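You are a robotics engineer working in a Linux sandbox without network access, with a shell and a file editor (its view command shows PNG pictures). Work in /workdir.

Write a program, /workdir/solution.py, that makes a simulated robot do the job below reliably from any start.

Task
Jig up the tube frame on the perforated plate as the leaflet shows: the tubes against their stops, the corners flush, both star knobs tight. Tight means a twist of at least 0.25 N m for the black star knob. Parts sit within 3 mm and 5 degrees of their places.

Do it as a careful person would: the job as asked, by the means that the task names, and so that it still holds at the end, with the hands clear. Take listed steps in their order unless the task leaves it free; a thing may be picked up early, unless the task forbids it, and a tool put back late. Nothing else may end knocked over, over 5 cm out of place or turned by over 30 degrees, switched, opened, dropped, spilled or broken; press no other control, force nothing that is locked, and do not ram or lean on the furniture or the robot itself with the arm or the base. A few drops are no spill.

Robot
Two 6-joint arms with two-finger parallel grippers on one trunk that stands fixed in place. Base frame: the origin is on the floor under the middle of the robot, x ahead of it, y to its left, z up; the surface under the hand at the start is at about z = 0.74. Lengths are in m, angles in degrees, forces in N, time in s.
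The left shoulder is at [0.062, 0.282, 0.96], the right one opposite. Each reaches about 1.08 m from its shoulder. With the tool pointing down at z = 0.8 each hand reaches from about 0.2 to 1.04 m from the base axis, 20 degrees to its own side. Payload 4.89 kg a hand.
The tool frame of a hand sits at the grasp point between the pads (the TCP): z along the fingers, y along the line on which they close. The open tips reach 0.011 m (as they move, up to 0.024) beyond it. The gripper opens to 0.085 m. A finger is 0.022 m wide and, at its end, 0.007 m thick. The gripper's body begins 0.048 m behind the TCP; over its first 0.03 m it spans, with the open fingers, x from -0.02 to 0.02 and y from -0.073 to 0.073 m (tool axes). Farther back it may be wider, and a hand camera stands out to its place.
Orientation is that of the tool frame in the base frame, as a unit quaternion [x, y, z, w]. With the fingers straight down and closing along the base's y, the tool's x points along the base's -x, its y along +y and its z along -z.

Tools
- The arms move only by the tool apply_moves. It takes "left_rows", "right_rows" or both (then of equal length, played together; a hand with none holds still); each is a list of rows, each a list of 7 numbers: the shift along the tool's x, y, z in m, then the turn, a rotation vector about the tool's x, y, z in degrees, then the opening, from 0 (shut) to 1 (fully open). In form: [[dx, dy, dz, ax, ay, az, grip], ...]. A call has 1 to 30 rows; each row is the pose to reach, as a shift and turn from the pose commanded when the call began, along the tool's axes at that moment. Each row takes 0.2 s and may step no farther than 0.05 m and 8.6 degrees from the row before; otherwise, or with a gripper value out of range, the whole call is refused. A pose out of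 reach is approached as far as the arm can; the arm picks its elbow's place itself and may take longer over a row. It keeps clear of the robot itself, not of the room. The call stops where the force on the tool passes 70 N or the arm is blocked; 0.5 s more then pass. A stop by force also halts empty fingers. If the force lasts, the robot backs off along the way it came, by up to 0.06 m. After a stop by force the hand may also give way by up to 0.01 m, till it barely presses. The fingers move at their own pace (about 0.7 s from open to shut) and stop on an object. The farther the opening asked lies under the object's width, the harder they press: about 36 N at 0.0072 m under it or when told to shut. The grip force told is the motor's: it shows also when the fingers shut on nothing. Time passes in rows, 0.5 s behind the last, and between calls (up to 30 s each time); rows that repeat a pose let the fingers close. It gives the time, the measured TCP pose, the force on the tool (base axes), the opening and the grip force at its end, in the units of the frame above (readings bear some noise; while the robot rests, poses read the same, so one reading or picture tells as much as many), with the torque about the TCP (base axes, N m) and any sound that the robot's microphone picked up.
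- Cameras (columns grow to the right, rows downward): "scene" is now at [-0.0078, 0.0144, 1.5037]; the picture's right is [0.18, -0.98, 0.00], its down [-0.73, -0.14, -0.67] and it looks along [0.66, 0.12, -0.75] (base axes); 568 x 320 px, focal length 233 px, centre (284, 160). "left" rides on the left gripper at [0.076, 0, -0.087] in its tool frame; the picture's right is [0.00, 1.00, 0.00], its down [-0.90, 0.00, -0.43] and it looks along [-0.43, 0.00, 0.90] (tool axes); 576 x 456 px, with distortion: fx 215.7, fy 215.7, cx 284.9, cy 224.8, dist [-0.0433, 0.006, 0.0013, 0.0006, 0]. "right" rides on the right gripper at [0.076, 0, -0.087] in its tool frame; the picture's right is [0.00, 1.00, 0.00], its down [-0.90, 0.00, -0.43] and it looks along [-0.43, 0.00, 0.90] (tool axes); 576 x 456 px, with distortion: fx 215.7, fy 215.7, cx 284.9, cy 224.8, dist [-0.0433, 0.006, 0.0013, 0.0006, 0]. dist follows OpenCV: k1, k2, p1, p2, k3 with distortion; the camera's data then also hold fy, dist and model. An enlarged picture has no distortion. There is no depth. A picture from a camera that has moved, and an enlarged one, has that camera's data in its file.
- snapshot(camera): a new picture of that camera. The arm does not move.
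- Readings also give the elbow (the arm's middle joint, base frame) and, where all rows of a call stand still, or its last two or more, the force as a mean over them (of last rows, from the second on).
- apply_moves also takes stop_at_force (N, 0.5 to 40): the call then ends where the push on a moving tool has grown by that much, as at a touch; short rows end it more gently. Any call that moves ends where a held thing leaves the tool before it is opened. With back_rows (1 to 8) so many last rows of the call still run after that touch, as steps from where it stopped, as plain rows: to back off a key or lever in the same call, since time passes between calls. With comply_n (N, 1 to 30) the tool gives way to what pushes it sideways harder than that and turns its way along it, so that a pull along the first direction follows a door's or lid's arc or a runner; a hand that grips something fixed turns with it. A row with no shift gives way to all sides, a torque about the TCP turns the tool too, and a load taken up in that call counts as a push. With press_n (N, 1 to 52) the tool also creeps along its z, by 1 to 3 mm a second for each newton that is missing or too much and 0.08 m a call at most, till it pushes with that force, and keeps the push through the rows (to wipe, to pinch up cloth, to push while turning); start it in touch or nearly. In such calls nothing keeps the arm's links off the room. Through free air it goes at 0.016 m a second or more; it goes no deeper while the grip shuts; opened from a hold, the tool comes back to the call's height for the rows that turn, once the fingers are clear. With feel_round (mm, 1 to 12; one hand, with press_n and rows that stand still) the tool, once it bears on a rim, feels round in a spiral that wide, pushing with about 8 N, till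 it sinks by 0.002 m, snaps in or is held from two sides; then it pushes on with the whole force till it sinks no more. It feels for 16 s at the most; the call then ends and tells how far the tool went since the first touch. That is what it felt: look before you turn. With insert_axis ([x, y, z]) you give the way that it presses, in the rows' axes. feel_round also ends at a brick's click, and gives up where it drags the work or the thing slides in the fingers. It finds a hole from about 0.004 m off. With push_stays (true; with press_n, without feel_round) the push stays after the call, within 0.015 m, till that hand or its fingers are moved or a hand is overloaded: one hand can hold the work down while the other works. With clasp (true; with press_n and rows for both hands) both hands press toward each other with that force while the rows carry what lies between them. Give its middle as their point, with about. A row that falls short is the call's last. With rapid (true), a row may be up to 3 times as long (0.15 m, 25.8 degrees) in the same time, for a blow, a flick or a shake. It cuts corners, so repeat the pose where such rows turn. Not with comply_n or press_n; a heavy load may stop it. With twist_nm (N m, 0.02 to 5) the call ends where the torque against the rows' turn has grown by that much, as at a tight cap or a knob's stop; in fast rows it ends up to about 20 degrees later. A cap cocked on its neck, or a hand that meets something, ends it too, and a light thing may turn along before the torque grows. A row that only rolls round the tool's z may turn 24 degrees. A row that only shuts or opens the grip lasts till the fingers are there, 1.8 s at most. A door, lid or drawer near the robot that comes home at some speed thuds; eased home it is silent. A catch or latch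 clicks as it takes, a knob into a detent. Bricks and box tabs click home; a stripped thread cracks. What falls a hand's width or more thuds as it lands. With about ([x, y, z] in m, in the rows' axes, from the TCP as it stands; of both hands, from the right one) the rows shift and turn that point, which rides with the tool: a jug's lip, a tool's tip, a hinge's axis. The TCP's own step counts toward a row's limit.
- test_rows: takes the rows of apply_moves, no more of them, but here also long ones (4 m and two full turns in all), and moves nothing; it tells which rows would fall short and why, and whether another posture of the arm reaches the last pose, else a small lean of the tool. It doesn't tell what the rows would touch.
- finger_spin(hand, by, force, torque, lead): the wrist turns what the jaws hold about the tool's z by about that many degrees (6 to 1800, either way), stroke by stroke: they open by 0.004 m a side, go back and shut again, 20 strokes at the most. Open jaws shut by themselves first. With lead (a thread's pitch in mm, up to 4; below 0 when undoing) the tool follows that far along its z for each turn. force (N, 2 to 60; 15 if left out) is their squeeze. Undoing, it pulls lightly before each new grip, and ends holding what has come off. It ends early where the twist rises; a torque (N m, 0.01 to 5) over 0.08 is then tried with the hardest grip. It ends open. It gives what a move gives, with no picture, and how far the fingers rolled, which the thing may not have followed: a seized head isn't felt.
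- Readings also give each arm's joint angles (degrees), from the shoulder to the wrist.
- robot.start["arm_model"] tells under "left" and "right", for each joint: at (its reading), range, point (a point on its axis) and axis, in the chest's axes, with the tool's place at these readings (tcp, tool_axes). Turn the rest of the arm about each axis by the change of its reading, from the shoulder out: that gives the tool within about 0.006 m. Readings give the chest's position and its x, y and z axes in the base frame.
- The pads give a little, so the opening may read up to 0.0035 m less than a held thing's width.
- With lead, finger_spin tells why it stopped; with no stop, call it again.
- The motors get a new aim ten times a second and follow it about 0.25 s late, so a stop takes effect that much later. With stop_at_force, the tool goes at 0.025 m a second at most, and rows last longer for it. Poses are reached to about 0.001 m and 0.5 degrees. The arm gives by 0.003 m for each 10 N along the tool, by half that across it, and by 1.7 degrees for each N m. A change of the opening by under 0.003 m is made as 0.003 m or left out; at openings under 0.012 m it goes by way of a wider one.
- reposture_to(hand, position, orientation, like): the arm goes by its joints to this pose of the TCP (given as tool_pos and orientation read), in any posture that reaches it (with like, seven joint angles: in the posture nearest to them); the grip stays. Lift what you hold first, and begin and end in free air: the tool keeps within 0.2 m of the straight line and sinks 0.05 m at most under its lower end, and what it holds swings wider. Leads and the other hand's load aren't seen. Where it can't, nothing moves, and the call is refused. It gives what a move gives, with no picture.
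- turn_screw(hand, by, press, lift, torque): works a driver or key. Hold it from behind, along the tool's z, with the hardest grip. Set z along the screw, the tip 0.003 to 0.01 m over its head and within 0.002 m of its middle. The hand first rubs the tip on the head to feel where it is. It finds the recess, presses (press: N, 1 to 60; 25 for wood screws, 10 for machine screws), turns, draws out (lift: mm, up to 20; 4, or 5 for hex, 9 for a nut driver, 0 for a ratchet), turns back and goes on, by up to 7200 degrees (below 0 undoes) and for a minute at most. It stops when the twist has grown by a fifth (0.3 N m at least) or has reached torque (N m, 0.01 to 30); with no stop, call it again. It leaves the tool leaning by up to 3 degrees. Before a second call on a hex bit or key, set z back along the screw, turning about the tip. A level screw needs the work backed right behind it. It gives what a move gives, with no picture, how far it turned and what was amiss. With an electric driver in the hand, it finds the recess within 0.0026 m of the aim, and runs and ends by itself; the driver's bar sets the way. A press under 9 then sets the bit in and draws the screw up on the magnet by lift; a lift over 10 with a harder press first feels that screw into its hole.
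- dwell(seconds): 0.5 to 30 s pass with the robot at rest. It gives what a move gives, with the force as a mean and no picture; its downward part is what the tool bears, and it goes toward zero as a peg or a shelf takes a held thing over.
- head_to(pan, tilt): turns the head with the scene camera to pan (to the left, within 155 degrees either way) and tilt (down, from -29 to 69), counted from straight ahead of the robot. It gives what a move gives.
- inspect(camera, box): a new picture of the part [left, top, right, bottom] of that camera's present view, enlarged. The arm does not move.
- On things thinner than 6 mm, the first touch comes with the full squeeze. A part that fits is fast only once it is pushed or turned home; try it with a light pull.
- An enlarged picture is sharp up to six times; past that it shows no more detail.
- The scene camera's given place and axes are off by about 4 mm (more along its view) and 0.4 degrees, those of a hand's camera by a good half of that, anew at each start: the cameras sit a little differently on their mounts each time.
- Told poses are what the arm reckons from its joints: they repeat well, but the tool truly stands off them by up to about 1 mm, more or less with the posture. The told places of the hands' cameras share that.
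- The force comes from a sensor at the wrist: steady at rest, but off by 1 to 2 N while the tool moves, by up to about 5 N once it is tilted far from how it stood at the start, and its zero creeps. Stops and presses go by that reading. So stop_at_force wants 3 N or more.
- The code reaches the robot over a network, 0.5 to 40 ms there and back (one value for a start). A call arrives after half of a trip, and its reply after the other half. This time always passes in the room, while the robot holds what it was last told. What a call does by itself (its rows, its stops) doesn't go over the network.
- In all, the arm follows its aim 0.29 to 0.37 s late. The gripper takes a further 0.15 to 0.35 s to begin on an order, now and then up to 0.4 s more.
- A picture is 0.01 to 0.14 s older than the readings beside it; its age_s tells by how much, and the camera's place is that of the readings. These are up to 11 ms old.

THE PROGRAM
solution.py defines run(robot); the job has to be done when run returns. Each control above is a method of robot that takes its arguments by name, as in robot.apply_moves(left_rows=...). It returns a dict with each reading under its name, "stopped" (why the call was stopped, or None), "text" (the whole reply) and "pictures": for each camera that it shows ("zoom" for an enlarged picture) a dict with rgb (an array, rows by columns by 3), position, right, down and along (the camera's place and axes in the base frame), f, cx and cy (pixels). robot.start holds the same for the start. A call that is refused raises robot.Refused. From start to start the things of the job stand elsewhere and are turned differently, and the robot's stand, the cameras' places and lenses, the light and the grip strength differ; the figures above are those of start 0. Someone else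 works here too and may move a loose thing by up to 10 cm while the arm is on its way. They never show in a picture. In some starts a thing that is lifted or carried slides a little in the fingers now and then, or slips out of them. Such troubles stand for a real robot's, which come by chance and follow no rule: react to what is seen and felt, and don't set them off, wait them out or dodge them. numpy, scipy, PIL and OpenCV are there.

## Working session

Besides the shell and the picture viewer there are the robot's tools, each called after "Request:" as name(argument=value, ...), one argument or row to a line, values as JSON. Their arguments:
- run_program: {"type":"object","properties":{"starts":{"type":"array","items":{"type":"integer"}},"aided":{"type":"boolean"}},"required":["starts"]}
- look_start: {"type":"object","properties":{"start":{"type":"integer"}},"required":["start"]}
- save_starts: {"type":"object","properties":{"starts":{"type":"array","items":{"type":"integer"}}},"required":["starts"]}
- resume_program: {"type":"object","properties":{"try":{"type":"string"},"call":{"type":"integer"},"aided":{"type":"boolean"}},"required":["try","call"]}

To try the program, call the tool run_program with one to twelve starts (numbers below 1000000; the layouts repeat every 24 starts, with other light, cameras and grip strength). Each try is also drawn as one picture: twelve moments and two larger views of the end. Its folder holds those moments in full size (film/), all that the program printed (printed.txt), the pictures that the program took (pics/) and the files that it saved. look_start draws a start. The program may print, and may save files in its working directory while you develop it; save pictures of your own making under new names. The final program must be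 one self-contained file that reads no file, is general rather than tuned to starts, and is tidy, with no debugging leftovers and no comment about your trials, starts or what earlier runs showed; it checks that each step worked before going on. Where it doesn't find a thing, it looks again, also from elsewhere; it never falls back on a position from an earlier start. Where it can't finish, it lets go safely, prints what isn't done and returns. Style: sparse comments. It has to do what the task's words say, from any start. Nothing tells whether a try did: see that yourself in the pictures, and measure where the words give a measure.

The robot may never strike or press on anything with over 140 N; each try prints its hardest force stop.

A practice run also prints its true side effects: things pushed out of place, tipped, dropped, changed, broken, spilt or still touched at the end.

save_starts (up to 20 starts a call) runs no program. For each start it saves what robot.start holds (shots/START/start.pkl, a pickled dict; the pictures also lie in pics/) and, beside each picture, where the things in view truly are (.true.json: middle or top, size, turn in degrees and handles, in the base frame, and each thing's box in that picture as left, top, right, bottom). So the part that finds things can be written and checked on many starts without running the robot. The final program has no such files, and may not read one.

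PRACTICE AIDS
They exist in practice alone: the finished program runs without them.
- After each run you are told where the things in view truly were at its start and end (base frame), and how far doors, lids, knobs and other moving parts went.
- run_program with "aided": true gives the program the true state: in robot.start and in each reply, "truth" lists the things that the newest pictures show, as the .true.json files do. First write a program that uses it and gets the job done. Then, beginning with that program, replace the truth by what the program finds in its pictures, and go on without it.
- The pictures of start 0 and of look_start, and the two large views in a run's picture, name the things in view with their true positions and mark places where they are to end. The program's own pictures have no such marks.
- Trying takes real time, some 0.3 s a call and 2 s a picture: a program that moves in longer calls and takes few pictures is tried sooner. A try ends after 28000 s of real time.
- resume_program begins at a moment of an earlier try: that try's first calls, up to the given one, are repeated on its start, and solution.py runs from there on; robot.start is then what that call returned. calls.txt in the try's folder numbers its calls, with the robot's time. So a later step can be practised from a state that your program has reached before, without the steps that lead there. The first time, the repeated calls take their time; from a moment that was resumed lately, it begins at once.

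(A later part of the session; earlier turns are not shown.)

Request:
run_program(
  starts=[0,4,5],
)

```text
start 0: the program ran to its end; ended at 353 s after 215 calls; force stops 0; side effects: none; picture: runs/017_start0/film.png
truly, at the start (base frame, m): silver stop middle [0.57, 0.38, 0.766], turned -90.0 degrees; silver stop middle [0.529, 0.18, 0.76], turned -149.0 degrees; silver stop middle [0.62, 0.38, 0.766], turned -90.0 degrees; silver stop middle [0.62, 0.33, 0.766], turned -90.0 degrees; silver stop middle [0.67, 0.38, 0.766], turned -90.0 degrees; silver stop middle [0.67, 0.33, 0.766], turned -90.0 degrees; brass locating pin middle [0.514, 0.358, 0.764], turned 111.0 degrees; long square tube middle [0.673, -0.115, 0.752], turned -11.0 degrees; short square tube middle [0.628, -0.279, 0.752], turned -1.0 degrees; orange clamp bar middle [0.592, 0.493, 0.746], turned 140.0 degrees; thrust ring middle [0.534, 0.612, 0.744], turned -15.0 degrees; long square tube middle [0.66, -0.196, 0.752], turned 0.0 degrees; short square tube middle [0.781, -0.283, 0.752], turned 10.0 degrees; orange clamp bar middle [0.719, 0.529, 0.746], turned -8.0 degrees; thrust ring middle [0.779, 0.406, 0.744], turned 159.0 degrees; drilled cross plate middle [0.75, -0.427, 0.745], turned 121.0 degrees
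truly, at the end (base frame, m): silver stop middle [0.795, 0.0, 0.784], turned -123.0 degrees; silver stop middle [0.595, 0.2, 0.784], turned -157.0 degrees; silver stop middle [0.795, 0.2, 0.784], turned -105.0 degrees; silver stop middle [0.595, 0.0, 0.784], turned -149.0 degrees; silver stop middle [0.695, -0.05, 0.784], turned -143.0 degrees; silver stop middle [0.695, 0.25, 0.784], turned -158.0 degrees; brass locating pin middle [0.745, 0.1, 0.788], turned -18.0 degrees; brass locating pin middle [0.645, 0.1, 0.788], turned 96.0 degrees; long square tube middle [0.77, 0.108, 0.794], turned -90.0 degrees; short square tube middle [0.628, -0.279, 0.752], turned -1.0 degrees; orange clamp bar middle [0.592, 0.493, 0.746], turned 140.0 degrees; thrust ring middle [0.534, 0.612, 0.744], turned -15.0 degrees; long square tube middle [0.62, 0.1, 0.794], turned -90.0 degrees; short square tube middle [0.781, -0.283, 0.752], turned 10.0 degrees; orange clamp bar middle [0.719, 0.529, 0.746], turned -8.0 degrees; thrust ring middle [0.779, 0.406, 0.744], turned 159.0 degrees
the short tube is no longer there; looking again
out of reach; looking again
out of reach; looking again
out of reach; looking again
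out of reach; looking again
Stopped: a short tube could not be put in place
Stopped: out of reach
Not done: short tube at A3, short tube at G3, cross plate at D3, bar at B3, bar at F3, ring at B3, ring at F3, knob at B3, knob at F3

start 4: the program ran to its end; ended at 427 s after 243 calls; force stops 0; side effects: none; picture: runs/017_start4/film.png
truly, at the start (base frame, m): silver stop middle [0.417, 0.303, 0.76], turned 64.0 degrees; silver stop middle [0.397, 0.211, 0.752], turned 92.0 degrees; silver stop middle [0.52, 0.28, 0.766], turned -90.0 degrees; silver stop middle [0.52, 0.23, 0.766], turned -90.0 degrees; silver stop middle [0.57, 0.28, 0.766], turned -90.0 degrees; silver stop middle [0.57, 0.23, 0.766], turned -90.0 degrees; brass locating pin middle [0.521, 0.51, 0.764], turned 19.0 degrees; brass locating pin middle [0.788, 0.27, 0.764], turned -163.0 degrees; long square tube middle [0.554, -0.203, 0.752], turned -11.0 degrees; short square tube middle [0.481, -0.369, 0.752], turned 134.0 degrees; orange clamp bar middle [0.531, 0.359, 0.746], turned -90.0 degrees; thrust ring middle [0.589, 0.527, 0.744], turned 41.0 degrees; long square tube middle [0.576, -0.279, 0.752], turned 2.0 degrees; short square tube middle [0.849, -0.351, 0.752], turned 141.0 degrees; orange clamp bar middle [0.494, 0.421, 0.746], turned -92.0 degrees; thrust ring middle [0.776, 0.378, 0.744], turned 162.0 degrees
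truly, at the end (base frame, m): silver stop middle [0.695, 0.1, 0.784], turned 64.0 degrees; silver stop middle [0.444, 0.499, 0.752], turned -90.0 degrees; silver stop middle [0.595, -0.15, 0.784], turned -90.0 degrees; silver stop middle [0.495, 0.1, 0.784], turned -98.0 degrees; silver stop middle [0.595, 0.15, 0.784], turned -90.0 degrees; silver stop middle [0.495, -0.1, 0.784], turned -105.0 degrees; brass locating pin middle [0.521, 0.51, 0.764], turned 19.0 degrees; brass locating pin middle [0.788, 0.27, 0.764], turned -163.0 degrees; long square tube middle [0.554, -0.203, 0.752], turned -11.0 degrees; short square tube middle [0.481, -0.369, 0.752], turned 134.0 degrees; orange clamp bar middle [0.531, 0.359, 0.746], turned -90.0 degrees; thrust ring middle [0.589, 0.527, 0.744], turned 41.0 degrees; long square tube middle [0.576, -0.279, 0.752], turned 2.0 degrees; short square tube middle [0.849, -0.351, 0.752], turned 141.0 degrees; orange clamp bar middle [0.494, 0.421, 0.746], turned -92.0 degrees; thrust ring middle [0.776, 0.378, 0.744], turned 162.0 degrees
the stop is no longer there; looking again
the stop is no longer there; looking again
the stop is no longer there; looking again
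the stop is no longer there; looking again
the stop is no longer there; looking again
Stopped: a stop could not be put in place
Not done: stop at F5, pin at D2, pin at D4, long tube at B5-F5, long tube at B1-F1, short tube at A3, short tube at G3, cross plate at D3, bar at B3, bar at F3, ring at B3, ring at F3, knob at B3, knob at F3

start 5: the program ran to its end; ended at 431 s after 248 calls; force stops 0; side effects: none; picture: runs/017_start5/film.png
truly, at the start (base frame, m): silver stop middle [0.623, 0.468, 0.76], turned -70.0 degrees; silver stop middle [0.67, 0.33, 0.766], turned -90.0 degrees; silver stop middle [0.72, 0.38, 0.766], turned -90.0 degrees; silver stop middle [0.72, 0.33, 0.766], turned -90.0 degrees; silver stop middle [0.892, 0.392, 0.76], turned 4.0 degrees; silver stop middle [0.77, 0.33, 0.766], turned -90.0 degrees; brass locating pin middle [0.653, 0.597, 0.764], turned -133.0 degrees; brass locating pin middle [1.02, 0.389, 0.764], turned 163.0 degrees; long square tube middle [0.752, -0.102, 0.752], turned -1.0 degrees; short square tube middle [0.688, -0.284, 0.752], turned 135.0 degrees; orange clamp bar middle [0.924, 0.576, 0.746], turned -14.0 degrees; thrust ring middle [0.835, 0.587, 0.744], turned 107.0 degrees; long square tube middle [0.881, -0.162, 0.752], turned 0.0 degrees; short square tube middle [0.883, -0.243, 0.752], turned -34.0 degrees; orange clamp bar middle [0.735, 0.51, 0.746], turned -87.0 degrees; thrust ring middle [0.735, 0.603, 0.744], turned -46.0 degrees
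truly, at the end (base frame, m): silver stop middle [0.895, 0.2, 0.784], turned -92.0 degrees; silver stop middle [0.695, 0.0, 0.784], turned -113.0 degrees; silver stop middle [0.795, -0.05, 0.784], turned -143.0 degrees; silver stop middle [0.695, 0.2, 0.784], turned -128.0 degrees; silver stop middle [0.943, 0.349, 0.753], turned 50.0 degrees; silver stop middle [0.795, 0.25, 0.784], turned -128.0 degrees; brass locating pin middle [0.653, 0.597, 0.764], turned -133.0 degrees; brass locating pin middle [1.02, 0.389, 0.764], turned 163.0 degrees; long square tube middle [0.752, -0.102, 0.752], turned -1.0 degrees; short square tube middle [0.688, -0.284, 0.752], turned 135.0 degrees; orange clamp bar middle [0.924, 0.576, 0.746], turned -14.0 degrees; thrust ring middle [0.835, 0.587, 0.744], turned 107.0 degrees; long square tube middle [0.881, -0.162, 0.752], turned 0.0 degrees; short square tube middle [0.883, -0.243, 0.752], turned -34.0 degrees; orange clamp bar middle [0.735, 0.51, 0.746], turned -87.0 degrees; thrust ring middle [0.735, 0.603, 0.744], turned -46.0 degrees
the stop was missed; looking again
the stop is no longer there; looking again
the stop is no longer there; looking again
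the stop is no longer there; looking again
the stop is no longer there; looking again
the stop is no longer there; looking again
Stopped: a stop could not be put in place
Not done: stop at F5, pin at D2, pin at D4, long tube at B5-F5, long tube at B1-F1, short tube at A3, short tube at G3, cross plate at D3, bar at B3, bar at F3, ring at B3, ring at F3, knob at B3, knob at F3
```

```bash
cd /workdir && ls && wc -l src/* && cat build.sh
```

```text
build.sh
dev.py
ds.py
lib.py
lib0.py
mont.py
pics
runs
shots
solution.py
src
start0
t1.py
t2.py
t3.py
t4.py
t5.py
t6.py
t_find.py
t_plan.py
v
x_debug.py
x_survey.py
  321 src/p1_geometry.py
  243 src/p2_camera.py
  181 src/p3_finding.py
  143 src/p4_arm.py
  197 src/p5_planner.py
  421 src/p6_job.py
 1506 total
#!/bin/sh
cd /workdir; cat src/p[0-9]_*.py > lib.py; cat lib.py $1 > solution.py
```

```bash
cd /workdir && cat src/p1_geometry.py src/p2_camera.py
```

```text
"""Jig up the tube frame on the perforated plate, in the leaflet's order.

Stops go in B1 F1 A3 G3 B5 F5 and pins in D2 D4; then come the long tubes, short tubes,
cross plate, clamp bars, thrust rings and star knobs. Lengths are in m, angles in degrees.
"""
import copy
from dataclasses import dataclass, replace
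from functools import cache
from itertools import product

import cv2
import numpy as np
from scipy.optimize import least_squares
from scipy.spatial.transform import Rotation

MM = 0.001
TABLE = 0.740
PLATE_TOP = TABLE + 42 * MM
RACK_TOP = TABLE + 24 * MM
STUD_TOP = PLATE_TOP + 62 * MM
HOLE_PITCH = 50 * MM
THREAD_PITCH = 1.5 * MM
STUDS = ("B3", "F3")
HOLES = [c + r for c in "ABCDEFG" for r in "12345" if c + r not in STUDS]
UP = np.array([0.0, 0.0, 1.0])
DOWN = np.diag([-1.0, 1.0, -1.0])


# ---------------------------------------------------------------- geometry

def turn(vector):
    return Rotation.from_rotvec(np.asarray(vector, float), degrees=True).as_matrix()


def turn_of(matrix):
    return Rotation.from_matrix(matrix).as_rotvec(degrees=True)


def rot_y(angle):
    c, s = np.cos(np.radians(angle)), np.sin(np.radians(angle))
    return np.array([[c, 0, s], [0, 1, 0], [-s, 0, c]])


def rot_z(angle):
    c, s = np.cos(np.radians(angle)), np.sin(np.radians(angle))
    return np.array([[c, -s, 0], [s, c, 0], [0, 0, 1]])


def unit(v):
    return v / (np.linalg.norm(v, axis=-1, keepdims=True) + 1e-12)


def wrap(angle, period=360):
    return (angle + period / 2) % period - period / 2


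def heading(v):
    return float(np.degrees(np.arctan2(v[1], v[0])))


def apart(a, b):
    return float(np.hypot(a[0] - b[0], a[1] - b[1]))


class Pose:
    def __init__(self, p, R=None):
        self.p = np.array(p, float)
        self.R = np.eye(3) if R is None else R

    def __matmul__(self, other):
        return Pose(self.p + self.R @ other.p, self.R @ other.R)

    def inverse(self):
        return Pose(-self.R.T @ self.p, self.R.T)

    def to_world(self, points):
        return np.asarray(points) @ self.R.T + self.p

    def to_local(self, points):
        return (np.asarray(points) - self.p) @ self.R

    def shifted(self, shift):
        return Pose(self.p + shift, self.R)

    def at_height(self, z):
        return Pose([self.p[0], self.p[1], z], self.R)

    def toward(self, other, share):
        return Pose(self.p + share * (other.p - self.p), self.R @ turn(share * turn_of(self.R.T @ other.R)))

    @property
    def yaw(self):
        return heading(self.R[:, 0])


def hole(name):
    """A hole's place in the plate's frame, whose origin is the middle of its top."""
    return np.array([int(name[1]) - 3, 3 - "ABCDEFG".index(name[0]), 0]) * HOLE_PITCH


# ---------------------------------------------------------------- shapes

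def circle(radius, z, centre=(0, 0), lobes=0.0, count=None):
    """Points of a level circle (or six-lobed star) and their tangents."""
    count = count or int(np.clip(radius * 4000, 16, 72))
    a = np.linspace(0, 2 * np.pi, count, endpoint=False)[:, None] + [0, 1e-3]
    r = radius * (1 + lobes * np.cos(6 * a))
    points = np.stack([centre[0] + r * np.cos(a), centre[1] + r * np.sin(a), z + 0 * a], -1)
    return points[:, 0], unit(points[:, 1] - points[:, 0])


def segment(a, b, count):
    a, b = np.array(a, float), np.array(b, float)
    share = (np.arange(count)[:, None] + 0.5) / count
    return a + share * (b - a), np.tile(unit(b - a), (count, 1))


def joined(curves):
    return tuple(np.concatenate(c) for c in zip(*curves))


class Turned:
    """A part turned about its z axis; the profile holds (radius, z, lobes) in mm, from the foot up."""

    def __init__(self, profile, solids, bore=()):
        self.profile = np.array([(r * MM, z * MM, lobes) for r, z, lobes in profile])
        self.bore = [(r * MM, z * MM) for r, z in bore]
        self.solids = [(r * MM, None, z0 * MM, z1 * MM) for r, z0, z1 in solids]
        self.height = self.profile[-1, 1]
        self.radius = max(s[0] for s in self.solids)

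    def contains(self, points):
        r, z, lobes = self.profile.T
        z = z + np.arange(len(z)) * 1e-9
        outer = np.interp(points[..., 2], z, r, left=0, right=0)
        angle = np.arctan2(points[..., 1], points[..., 0])
        outer = outer * (1 + np.interp(points[..., 2], z, lobes) * np.cos(6 * angle))
        radial = np.hypot(points[..., 0], points[..., 1])
        inner = np.interp(points[..., 2], *np.array(self.bore).T[::-1]) + 0.05 * MM if self.bore else -1
        return (radial < outer - 0.05 * MM) & (radial > inner)

    def edges(self, eye):
        """The rims and outline that can be seen from the eye."""
        curves = [circle(r, z, lobes=lobes) for r, z, lobes in self.profile]
        curves += [circle(r, z) for r, z in self.bore]
        toward, distance = np.arctan2(eye[1], eye[0]), np.hypot(eye[0], eye[1])
        for (r0, z0, lobes), (r1, z1, _) in zip(self.profile, self.profile[1:]):
            if r0 == r1 and not lobes and distance > 2 * r0:
                for a in toward + np.arccos(r0 / distance) * np.array([-1, 1]):
                    x, y = r0 * np.cos(a), r0 * np.sin(a)
                    curves.append(segment((x, y, z0), (x, y, z1), int((z1 - z0) / (1.5 * MM))))
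        points, tangents = joined(curves)
        steps = np.geomspace(0.3 * MM, 60 * MM, 40)[:, None]
        seen = ~self.contains(points[:, None] + unit(eye - points)[:, None] * steps).any(1)
        return points[seen], tangents[seen]


class Block:
    """A bar or tube along its x axis, with holes through its top; sizes in mm."""

    def __init__(self, length, width, height, holes=(), rounding=0.0):
        self.length, self.width, self.height = length * MM, width * MM, height * MM
        self.holes = [(x * MM, r * MM) for x, r in holes]
        self.rounding = rounding * MM
        self.solids = [(self.length / 2, self.width / 2, 0, self.height)]
        self.radius = np.hypot(self.length, self.width) / 2

    def contains(self, points):
        x, y, z = np.moveaxis(points, -1, 0)
        inside = (abs(x) < self.length / 2) & (abs(y) < self.width / 2) & (z >= 0) & (z <= self.height)
        for at, radius in self.holes:
            inside &= np.hypot(x - at, y) > radius
        return inside

    def edges(self, eye):
        a, b, h, c = self.length / 2, self.width / 2 - self.rounding, self.height, self.rounding
        curves = [segment((-a, s * b, h - c), (a, s * b, h - c), 40) for s in (-1, 1)]
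        curves += [segment((s * a, c - b, h), (s * a, b - c, h), 20) for s in (-1, 1)]
        curves += [circle(r, h, (x, 0), count=32) for x, r in self.holes]
        return joined(curves)


class Plate:
    rims = joined([circle(8 * MM, 0, hole(name), count=20) for name in HOLES])

    def edges(self, eye):
        return self.rims


SHAPES = {
    "stop": Turned([(6.9, 0, 0), (7.7, 0.8, 0), (7.7, 18, 0), (12.5, 18, 0), (12.5, 39, 0), (11.5, 40, 0)],
                   [(7.7, 0, 18), (12.5, 18, 40)]),
    "pin": Turned([(6.9, 0, 0), (7.7, 0.8, 0), (7.7, 18, 0), (11, 18, 0), (11, 25.3, 0), (10.3, 26, 0),
                   (6, 26, 0), (6, 41, 0), (3.5, 48, 0)], [(7.7, 0, 18), (11, 18, 26), (6, 26, 48)]),
    "ring": Turned([(13, 0, 0), (13.8, 0.8, 0), (13.8, 8.2, 0), (13, 9, 0)], [(13.8, 0, 9)],
                   bore=[(6.3, 0), (5.3, 1), (5.3, 8), (6.3, 9)]),
    "knob": Turned([(10, 0, 0), (10, 12, 0), (20.7, 12, 0.06), (20.7, 23, 0.06), (18.3, 26, 0.06)],
                   [(10, 0, 12), (22, 12, 26)]),
    "long tube": Block(274, 25, 25, rounding=0.7),
    "short tube": Block(123, 25, 25, rounding=0.7),
    "cross plate": Block(123, 40, 10, holes=[(-50, 6.4), (50, 6.4)]),
    "bar": Block(160, 40, 12, holes=[(0, 5.5)]),
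    "plate": Plate(),
    "rack": Block(195, 95, 24),
    "leaflet": Block(24, 420, 1),
}
COUNTS = {"stop": 6, "pin": 2, "long tube": 2, "short tube": 2, "cross plate": 1, "bar": 2, "ring": 2, "knob": 2}
COLOURS = {"pin": "brass", "knob": "black", "bar": "orange", "rack": "blue"}
TILTS = {"stop": (0, 90, 180), "pin": (0, 90), "knob": (0, 90, 180)}


@dataclass(eq=False)
class Part:
    kind: str
    pose: Pose
    merit: float = 0.0

    @classmethod
    def resting(cls, kind, place, floor, yaw=0.0, tilt=0):
        shape, R = SHAPES[kind], rot_z(yaw) @ rot_y(tilt)
        middle = np.array([place[0], place[1], floor + (shape.radius if tilt == 90 else shape.height / 2)])
        return cls(kind, Pose(middle - R[:, 2] * shape.height / 2, R))

    @property
    def shape(self):
        return SHAPES[self.kind]

    @property
    def middle(self):
        return self.pose.to_world(UP * self.shape.height / 2)

    @property
    def tilt(self):
        return 90 * round(np.degrees(np.arccos(np.clip(self.pose.R[2, 2], -1, 1))) / 90)

    def skin(self, spacing=4 * MM):
        """Points on the part's surface."""
        points = []
        for a, b, z0, z1 in self.shape.solids:
            if b is None:
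                points += [circle(a, z, count=24)[0] for z in np.linspace(z0, z1, 4)]
            else:
                points.append(box_grid(np.array([-a, -b, z0]), np.array([a, b, z1]), spacing))
        return self.pose.to_world(np.concatenate(points))

    def solids(self):
        """Upright cylinders (radius, None) and boxes (half sizes) that hold the part: (place, a, b, top)."""
        solids = []
        for a, b, z0, z1 in self.shape.solids:
            low, high = self.pose.to_world(np.outer([z0, z1], UP))
            if self.tilt == 90:
                solids.append((Pose((low + high) / 2, rot_z(heading(high - low))), (z1 - z0) / 2, a, low[2] + a))
            else:
                solids.append((Pose(low, rot_z(self.pose.yaw)), a, b, max(low[2], high[2])))
        return solids


def outside(solid, points):
    """Level distance of the points from a solid's footprint, negative within it."""
    place, a, b, _ = solid
    x, y, _ = np.moveaxis(place.to_local(points), -1, 0)
    if b is None:
        return np.hypot(x, y) - a
    x, y = abs(x) - a, abs(y) - b
    return np.hypot(np.maximum(x, 0), np.maximum(y, 0)) + np.minimum(np.maximum(x, y), 0)


def clearance(points, solids):
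    """The least gap between the points and the solids; a gap above a solid counts fourfold."""
    least = 0.05
    low, high = points.min(0), points.max(0)
    for solid in solids:
        place, a, b, top = solid
        reach = a + (b or 0) + max(least, 0)
        if (place.p[:2] > low[:2] - reach).all() and (place.p[:2] < high[:2] + reach).all():
            near = points[points[:, 2] < top + max(least, 0) / 4]
            if len(near):
                least = min(least, float(np.maximum(outside(solid, near), 4 * (near[:, 2] - top)).min()))
    return least


# ---------------------------------------------------------------- the hand's outline

FULL_OPENING = 0.085


def tip_reach(opening):
    """How far the finger tips stand beyond the TCP."""
    link = 57.5 * MM
    return 24 * MM - link + np.sqrt(link ** 2 - (opening / 2 - 5.7 * MM) ** 2)


def hand_boxes(opening):
    """Fingers, links and palm as (low corner, high corner) in the tool frame."""
    tip, pad = tip_reach(opening), opening / 2
    boxes = []
    for half_x, inner, outer, start, end in ((11, 0, 7.5, 0, 38), (8, 7, 14, 6, 40), (14, 0, 22, 39, 48),
                                             (19, 0, 32, 45, 60), (20, -4, 42, 60, 80)):
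        low = np.array([-half_x * MM, pad + inner * MM, tip - end * MM])
        high = np.array([half_x * MM, min(pad + outer * MM, 0.076), tip - start * MM])
        boxes += [(low, high), (low * [1, -1, 1], high * [1, -1, 1])]
    boxes.append((np.array([-0.021, -0.074, -0.085]), np.array([0.021, 0.074, -0.047])))
    return boxes


def box_grid(low, high, spacing):
    """Points on the surface of a box."""
    counts = [int(np.ceil(abs(b - a) / spacing)) + 1 for a, b in zip(low, high)]
    index = np.indices(counts).reshape(3, -1).T
    last = np.maximum(np.array(counts) - 1, 1)
    return low + (high - low) * (index / last)[((index == 0) | (index == last)).any(1)]


@cache
def hand_points(opening):
    """Points on the hand, its camera and the wrist, in the tool frame."""
    boxes = hand_boxes(opening)
    points = [box_grid(*box, (3.8 if k < 4 else 7) * MM) for k, box in enumerate(boxes)]
    points.append(box_grid(np.array([0.02, -0.024, -0.125]), np.array([0.108, 0.024, -0.076]), 9 * MM))
    points += [circle(0.04 if z > -0.17 else 0.065, z, count=24)[0] for z in np.arange(-0.085, -0.3, -0.02)]
    return np.concatenate(points)


# ---------------------------------------------------------------- pictures

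def sample(image, uv):
    flat = (uv.reshape(-1, 2) - 0.5).astype(np.float32)
    count = len(flat)
    flat = np.pad(flat, ((0, -count % 512), (0, 0))).reshape(-1, 512, 2)
    values = cv2.remap(image, flat, None, cv2.INTER_LINEAR)
    return values.reshape(-1, *image.shape[2:])[:count].reshape(*uv.shape[:-1], *image.shape[2:])


def ramp(x, start, end):
    return np.clip((x - start) / (end - start), 0, 1)


class View:
    """A picture and its camera; the mount corrects the camera's told place."""

    def __init__(self, picture, mount=None, tool=None, opening=None):
        self.rgb = np.asarray(picture["rgb"], np.float32)
        u, _, v = np.linalg.svd(np.array([picture[k] for k in ("right", "down", "along")], float).T)
        self.told = Pose(picture["position"], u @ v)
        self.camera = self.told @ mount if mount else self.told
        self.f, self.centre = picture["f"], np.array([picture["cx"], picture["cy"]])
        self.distortion = picture.get("dist")
        self.tool, self.opening = tool, opening
        self.tensors, self.colours = {}, {}
        self.free = np.zeros(self.rgb.shape[:2], np.float32)
        self.free[2:-2, 2:-2] = 1
        self.frame = self.free.copy()
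        if tool:
            self.free = self.without([tool.to_world(box_grid(*box, 0.02)) for box in hand_boxes(opening)]).free

    def without(self, bodies):
        """The same view with the outlines of these convex bodies (sets of points) left out."""
        view = copy.copy(self)
        view.free = self.free.copy()
        for points in bodies:
            points = points[self.camera.to_local(points)[:, 2] > 0.01]
            if len(points):
                pixels = np.clip(self.project(points), -2e4, 2e4).astype(np.int32)
                cv2.fillConvexPoly(view.free, cv2.convexHull(pixels), 0)
        return view

    def colour(self, name):
        """How well each pixel fits a material, judged against the table's wood."""
        if not self.colours:
            red, green, blue = np.moveaxis(np.log(cv2.GaussianBlur(self.rgb, (0, 0), 1) + 6), -1, 0)
            tones = np.dstack([blue - green, green - red, (red + green + blue) / 3])
            wooden = (abs(tones[..., 0] + 0.28) < 0.17) & (abs(tones[..., 1] + 0.11) < 0.13)
            wood = np.median(tones[wooden], 0) if wooden.mean() > 0.04 else np.float32([-0.25, -0.11, 4.9])
            a, b, light = np.moveaxis(tones - wood, -1, 0)
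            cool = 2 * a + 1.4 * b
            grey = ramp(cool, 0.2, 0.55) * ramp(cool, 1.9, 1.5) * ramp(b - 0.73 * a, 0.14, 0.08)
            self.colours |= {
                "metal": grey * ramp(light, -1, 0.1),
                "black": ramp(light, -0.4, -0.7) * ramp(cool, 0.1, 0.4) * ramp(cool, 1.7, 1.3),
                "orange": ramp(b, -0.22, -0.35),
                "brass": ramp(a, -0.15, -0.4) * ramp(b, -0.35, -0.22),
                "blue": ramp(cool, 1.4, 1.8),
                "wood": ramp(abs(cool), 0.45, 0.3),
            }
        return self.colours[name]

    def project(self, points, camera=None):
        q = (camera or self.camera).to_local(points)
        xy = q[..., :2] / np.maximum(q[..., 2:], 1e-3)
        if self.distortion is not None:
            k1, k2, p1, p2 = self.distortion[:4]
            x, y = xy[..., 0], xy[..., 1]
            r = np.minimum(x * x + y * y, 4)
            gain = 1 + k1 * r + k2 * r * r
            xy = np.stack([x * gain + 2 * p1 * x * y + p2 * (r + 2 * x * x),
                           y * gain + 2 * p2 * x * y + p1 * (r + 2 * y * y)], -1)
        return xy * self.f + self.centre

    def pixel_size(self, point):
        return float(np.linalg.norm(point - self.camera.p)) / self.f

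    def shows(self, points):
        return sample(self.free, self.project(points)) > 0.99

    def gradients(self, blur):
        """Colour structure tensor, in units of the picture's noise."""
        if blur not in self.tensors:
            rgb = cv2.GaussianBlur(self.rgb, (0, 0), blur)
            hues = np.diff(np.log(rgb + 25), axis=2)
            image = np.dstack([np.sqrt(rgb.mean(2) + 6), 3 * hues])
            gx, gy = cv2.Sobel(image, -1, 1, 0) * blur / 8, cv2.Sobel(image, -1, 0, 1) * blur / 8
            tensor = np.dstack([(gx * gx).sum(2), (gx * gy).sum(2), (gy * gy).sum(2)])
            noise = np.percentile((tensor[..., 0] + tensor[..., 2])[::3, ::3], 35)
            self.tensors[blur] = tensor / np.float32(6 * noise + 0.002)
        return self.tensors[blur]

    def edge_strength(self, uv, normals, blur):
        """Squared colour gradient across a curve, less what runs along it."""
        xx, xy, yy = np.moveaxis(sample(self.gradients(blur), uv), -1, 0)
        nx, ny = normals[..., 0], normals[..., 1]
        across = xx * nx * nx + 2 * xy * nx * ny + yy * ny * ny
        return np.maximum(across - 4 * (xx + yy - across), 0)

    def outline(self, shape, pose, held=False):
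        """The shape's edge points in view (in its own frame), their pixels, normals and tangents."""
        points, tangents = shape.edges(pose.to_local(self.camera.p))
        world = pose.to_world(points)
        uv = self.project(world)
        along = unit(self.project(pose.to_world(points + tangents * 1e-4)) - uv)
        seen = sample(self.free, uv) > 0.99
        if held:
            between = abs(self.tool.to_local(world)[:, 1]) < self.opening / 2 + 1.5 * MM
            seen |= between & (sample(self.frame, uv) > 0.99) & (self.tool.to_local(world)[:, 0] > -0.1)
        return points[seen], uv[seen], (along[:, ::-1] * [1, -1])[seen], tangents[seen]

    def edge_offsets(self, uv, normals, reach, blur):
        """The offset in pixels from each point to the edge near it, and whether there is one."""
        steps = np.arange(-reach - 1, reach + 1.01, 0.5)
        g = np.sqrt(self.edge_strength(uv[:, None] + normals[:, None] * steps[:, None], normals[:, None], blur))
        peaks = (g[:, 1:-1] >= g[:, :-2]) & (g[:, 1:-1] > g[:, 2:])
        merit = peaks * np.sqrt(g[:, 1:-1]) * np.exp(-0.7 * (steps[1:-1] / reach) ** 2)
        k = merit.argmax(1) + 1
        a, b, c = (g[np.arange(len(g)), np.clip(k + j, 0, len(steps) - 1)] for j in (-2, 0, 2))
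        offset = steps[k] + np.clip(0.5 * (a - c) / np.minimum(a - 2 * b + c, -1e-6), -0.5, 0.5)
        return offset, (merit.max(1) > 0) & (b > 1)


def moved(pose, motions, amounts, pivot):
    """The pose after a sum of motions, each a shift and a turn about the pivot."""
    motion = np.asarray(amounts) @ motions
    R = turn(motion[3:])
    return Pose(pivot + R @ (pose.p - pivot) + motion[:3], R @ pose.R)


def shift_along(axis):
    return np.r_[np.asarray(axis) * MM, 0, 0, 0]


def turn_about(axis):
    return np.r_[0, 0, 0, axis]


SLIDE = np.array([shift_along([1, 0, 0]), shift_along([0, 1, 0])])
SLIDE_AND_TURN = np.vstack([SLIDE, turn_about(UP)])


def search(view, shape, poses, axes, spans, held=False):
    """The best match of the shape's edges among the poses, each shifted over a grid along the axes."""
    best = (-1.0, poses[0])
    size = view.pixel_size(poses[0].p)
    blur = min((1, 2, 3, 5), key=lambda b: abs(b - max(spans) / size / 16))
    grids = [np.linspace(-s, s, 2 * int(np.ceil(s / size / blur)) + 1) for s in spans]
    shifts = np.stack(np.meshgrid(*grids), -1).reshape(-1, len(spans))
    for pose in poses:
        points, uv, normals, _ = view.outline(shape, pose, held)
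        if len(points) < 20:
            continue
        thin = slice(None, None, len(points) // 120 + 1)
        world, uv, normals = pose.to_world(points[thin]), uv[thin], normals[thin]
        rates = np.array([(view.project(world + axis * MM) - uv) / MM for axis in axes])
        g = np.sqrt(view.edge_strength(uv + np.tensordot(shifts, rates, 1), normals, blur))
        scores = (g / (g + 2)).mean(1)
        if scores.max() > best[0]:
            best = (float(scores.max()), pose.shifted(shifts[scores.argmax()] @ np.array(axes)))
    return best


def refine(view, shape, pose, motions, doubt=None, pivot=None, held=False, reaches=(4, 2.5, 1.5)):
    """Fit the shape's edges to the picture. Gives the pose and the share of edge points that agree."""
    pivot = pose.p if pivot is None else pivot
    weights = 1 / np.array(doubt if doubt is not None else [5.0] * len(motions))
    x, agree = np.zeros(len(motions)), 0.0
    for reach in reaches:
        points, uv, normals, tangents = view.outline(shape, moved(pose, motions, x, pivot), held)
        if len(points) < 20:
            return pose, 0.0
        offset, found = view.edge_offsets(uv, normals, reach, 1)
        if found.sum() < 12:
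            return pose, 0.0
        rates = np.array([((view.project(moved(pose, motions, x + 0.1 * e, pivot).to_world(points)) - uv)
                           * normals).sum(1) / 0.1 for e in np.eye(len(x))]).T
        step = np.zeros(len(x))
        for _ in range(6):
            w = found / (1 + ((offset - rates @ step) / (0.2 + 0.25 * reach)) ** 2) ** 2
            step = np.linalg.solve((rates.T * w) @ rates + np.diag(weights ** 2),
                                   (rates.T * w) @ offset - weights ** 2 * x)
        x += step
        good, lengthwise = found & (abs(offset - rates @ step) < 1.2), abs(tangents[:, 0]) > 0.7
        agree = min(float(good[side].mean()) for side in (lengthwise, ~lengthwise) if side.sum() >= 10)
    return moved(pose, motions, x, pivot), agree


def level_grid(low, high, z, size):
    """Points of a level plane; rows run along x and columns along y."""
    x, y = np.meshgrid(np.arange(low[0], high[0], size), np.arange(low[1], high[1], size), indexing="ij")
    return np.dstack([x, y, np.full_like(x, z)])


def find_plate(views):
    """Rough pose of the plate, from its grid of dark holes."""
    size, spots = 2.5 * MM, 0
    grid = level_grid((0.2, -0.7), (1.3, 0.7), PLATE_TOP, size)
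    for view in views:
        blue, seen = sample(np.log(view.rgb[..., 2] + 10), view.project(grid)), view.shows(grid)
        closed = cv2.morphologyEx(blue, cv2.MORPH_CLOSE, np.ones((11, 11)))
        dark = np.minimum(closed - blue, 0.5) * seen
        spots = spots + cv2.GaussianBlur(dark, (0, 0), 1.5) - cv2.GaussianBlur(dark, (0, 0), 5)
    best = (0.0, None)
    for yaw in np.arange(-40, 40.1, 1.0):
        kernel = np.zeros((161, 161), np.float32)
        for name in HOLES:
            kernel[tuple(np.round(80 + (rot_z(yaw) @ hole(name))[:2] / size).astype(int))] = 1 / len(HOLES)
        score = cv2.filter2D(spots, -1, kernel, borderType=cv2.BORDER_CONSTANT)
        if score.max() > best[0]:
            best = (float(score.max()), Pose(grid.reshape(-1, 3)[score.argmax()], rot_z(yaw)))
    return best[1] if best[0] > 0.06 else None


def calibrate(views, plate):
    """The camera's mount error and the plate's pose, from views of the plate with the wrist turned."""
    free = np.array([f(axis) for f in (shift_along, turn_about) for axis in np.eye(3)])
    shape = SHAPES["plate"]
    found = []
    for view in views:
        _, pose = search(view, shape, [plate @ Pose([0, 0, 0], rot_z(a)) for a in (-1, 0, 1)],
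                         np.eye(3)[:2], (12 * MM, 12 * MM))
        pose, agree = refine(view, shape, pose, free, reaches=(5, 4, 2.5, 1.5))
        points, uv, normals, _ = view.outline(shape, pose)
        offset, good = view.edge_offsets(uv, normals, 1.5, 1)
        if agree > 0.4:
            found.append((view, points[good], (uv + normals * offset[:, None])[good], normals[good]))
    if len(found) < 3:
        return None

    def unpack(x):
        return Pose(x[3:6] * MM, turn(x[6:])), moved(plate, SLIDE_AND_TURN, x[:3], plate.p)

    def misfit(x):
        mount, pose = unpack(x)
        parts = [((v.project(pose.to_world(p), v.told @ mount) - uv) * n).sum(1) for v, p, uv, n in found]
        return np.concatenate(parts + [x[3:6] / 3, x[6:] / 0.4])

    fit = least_squares(misfit, np.zeros(9), loss="soft_l1", f_scale=0.5)
    return unpack(fit.x) if np.median(abs(fit.fun)) < 0.8 else None
```

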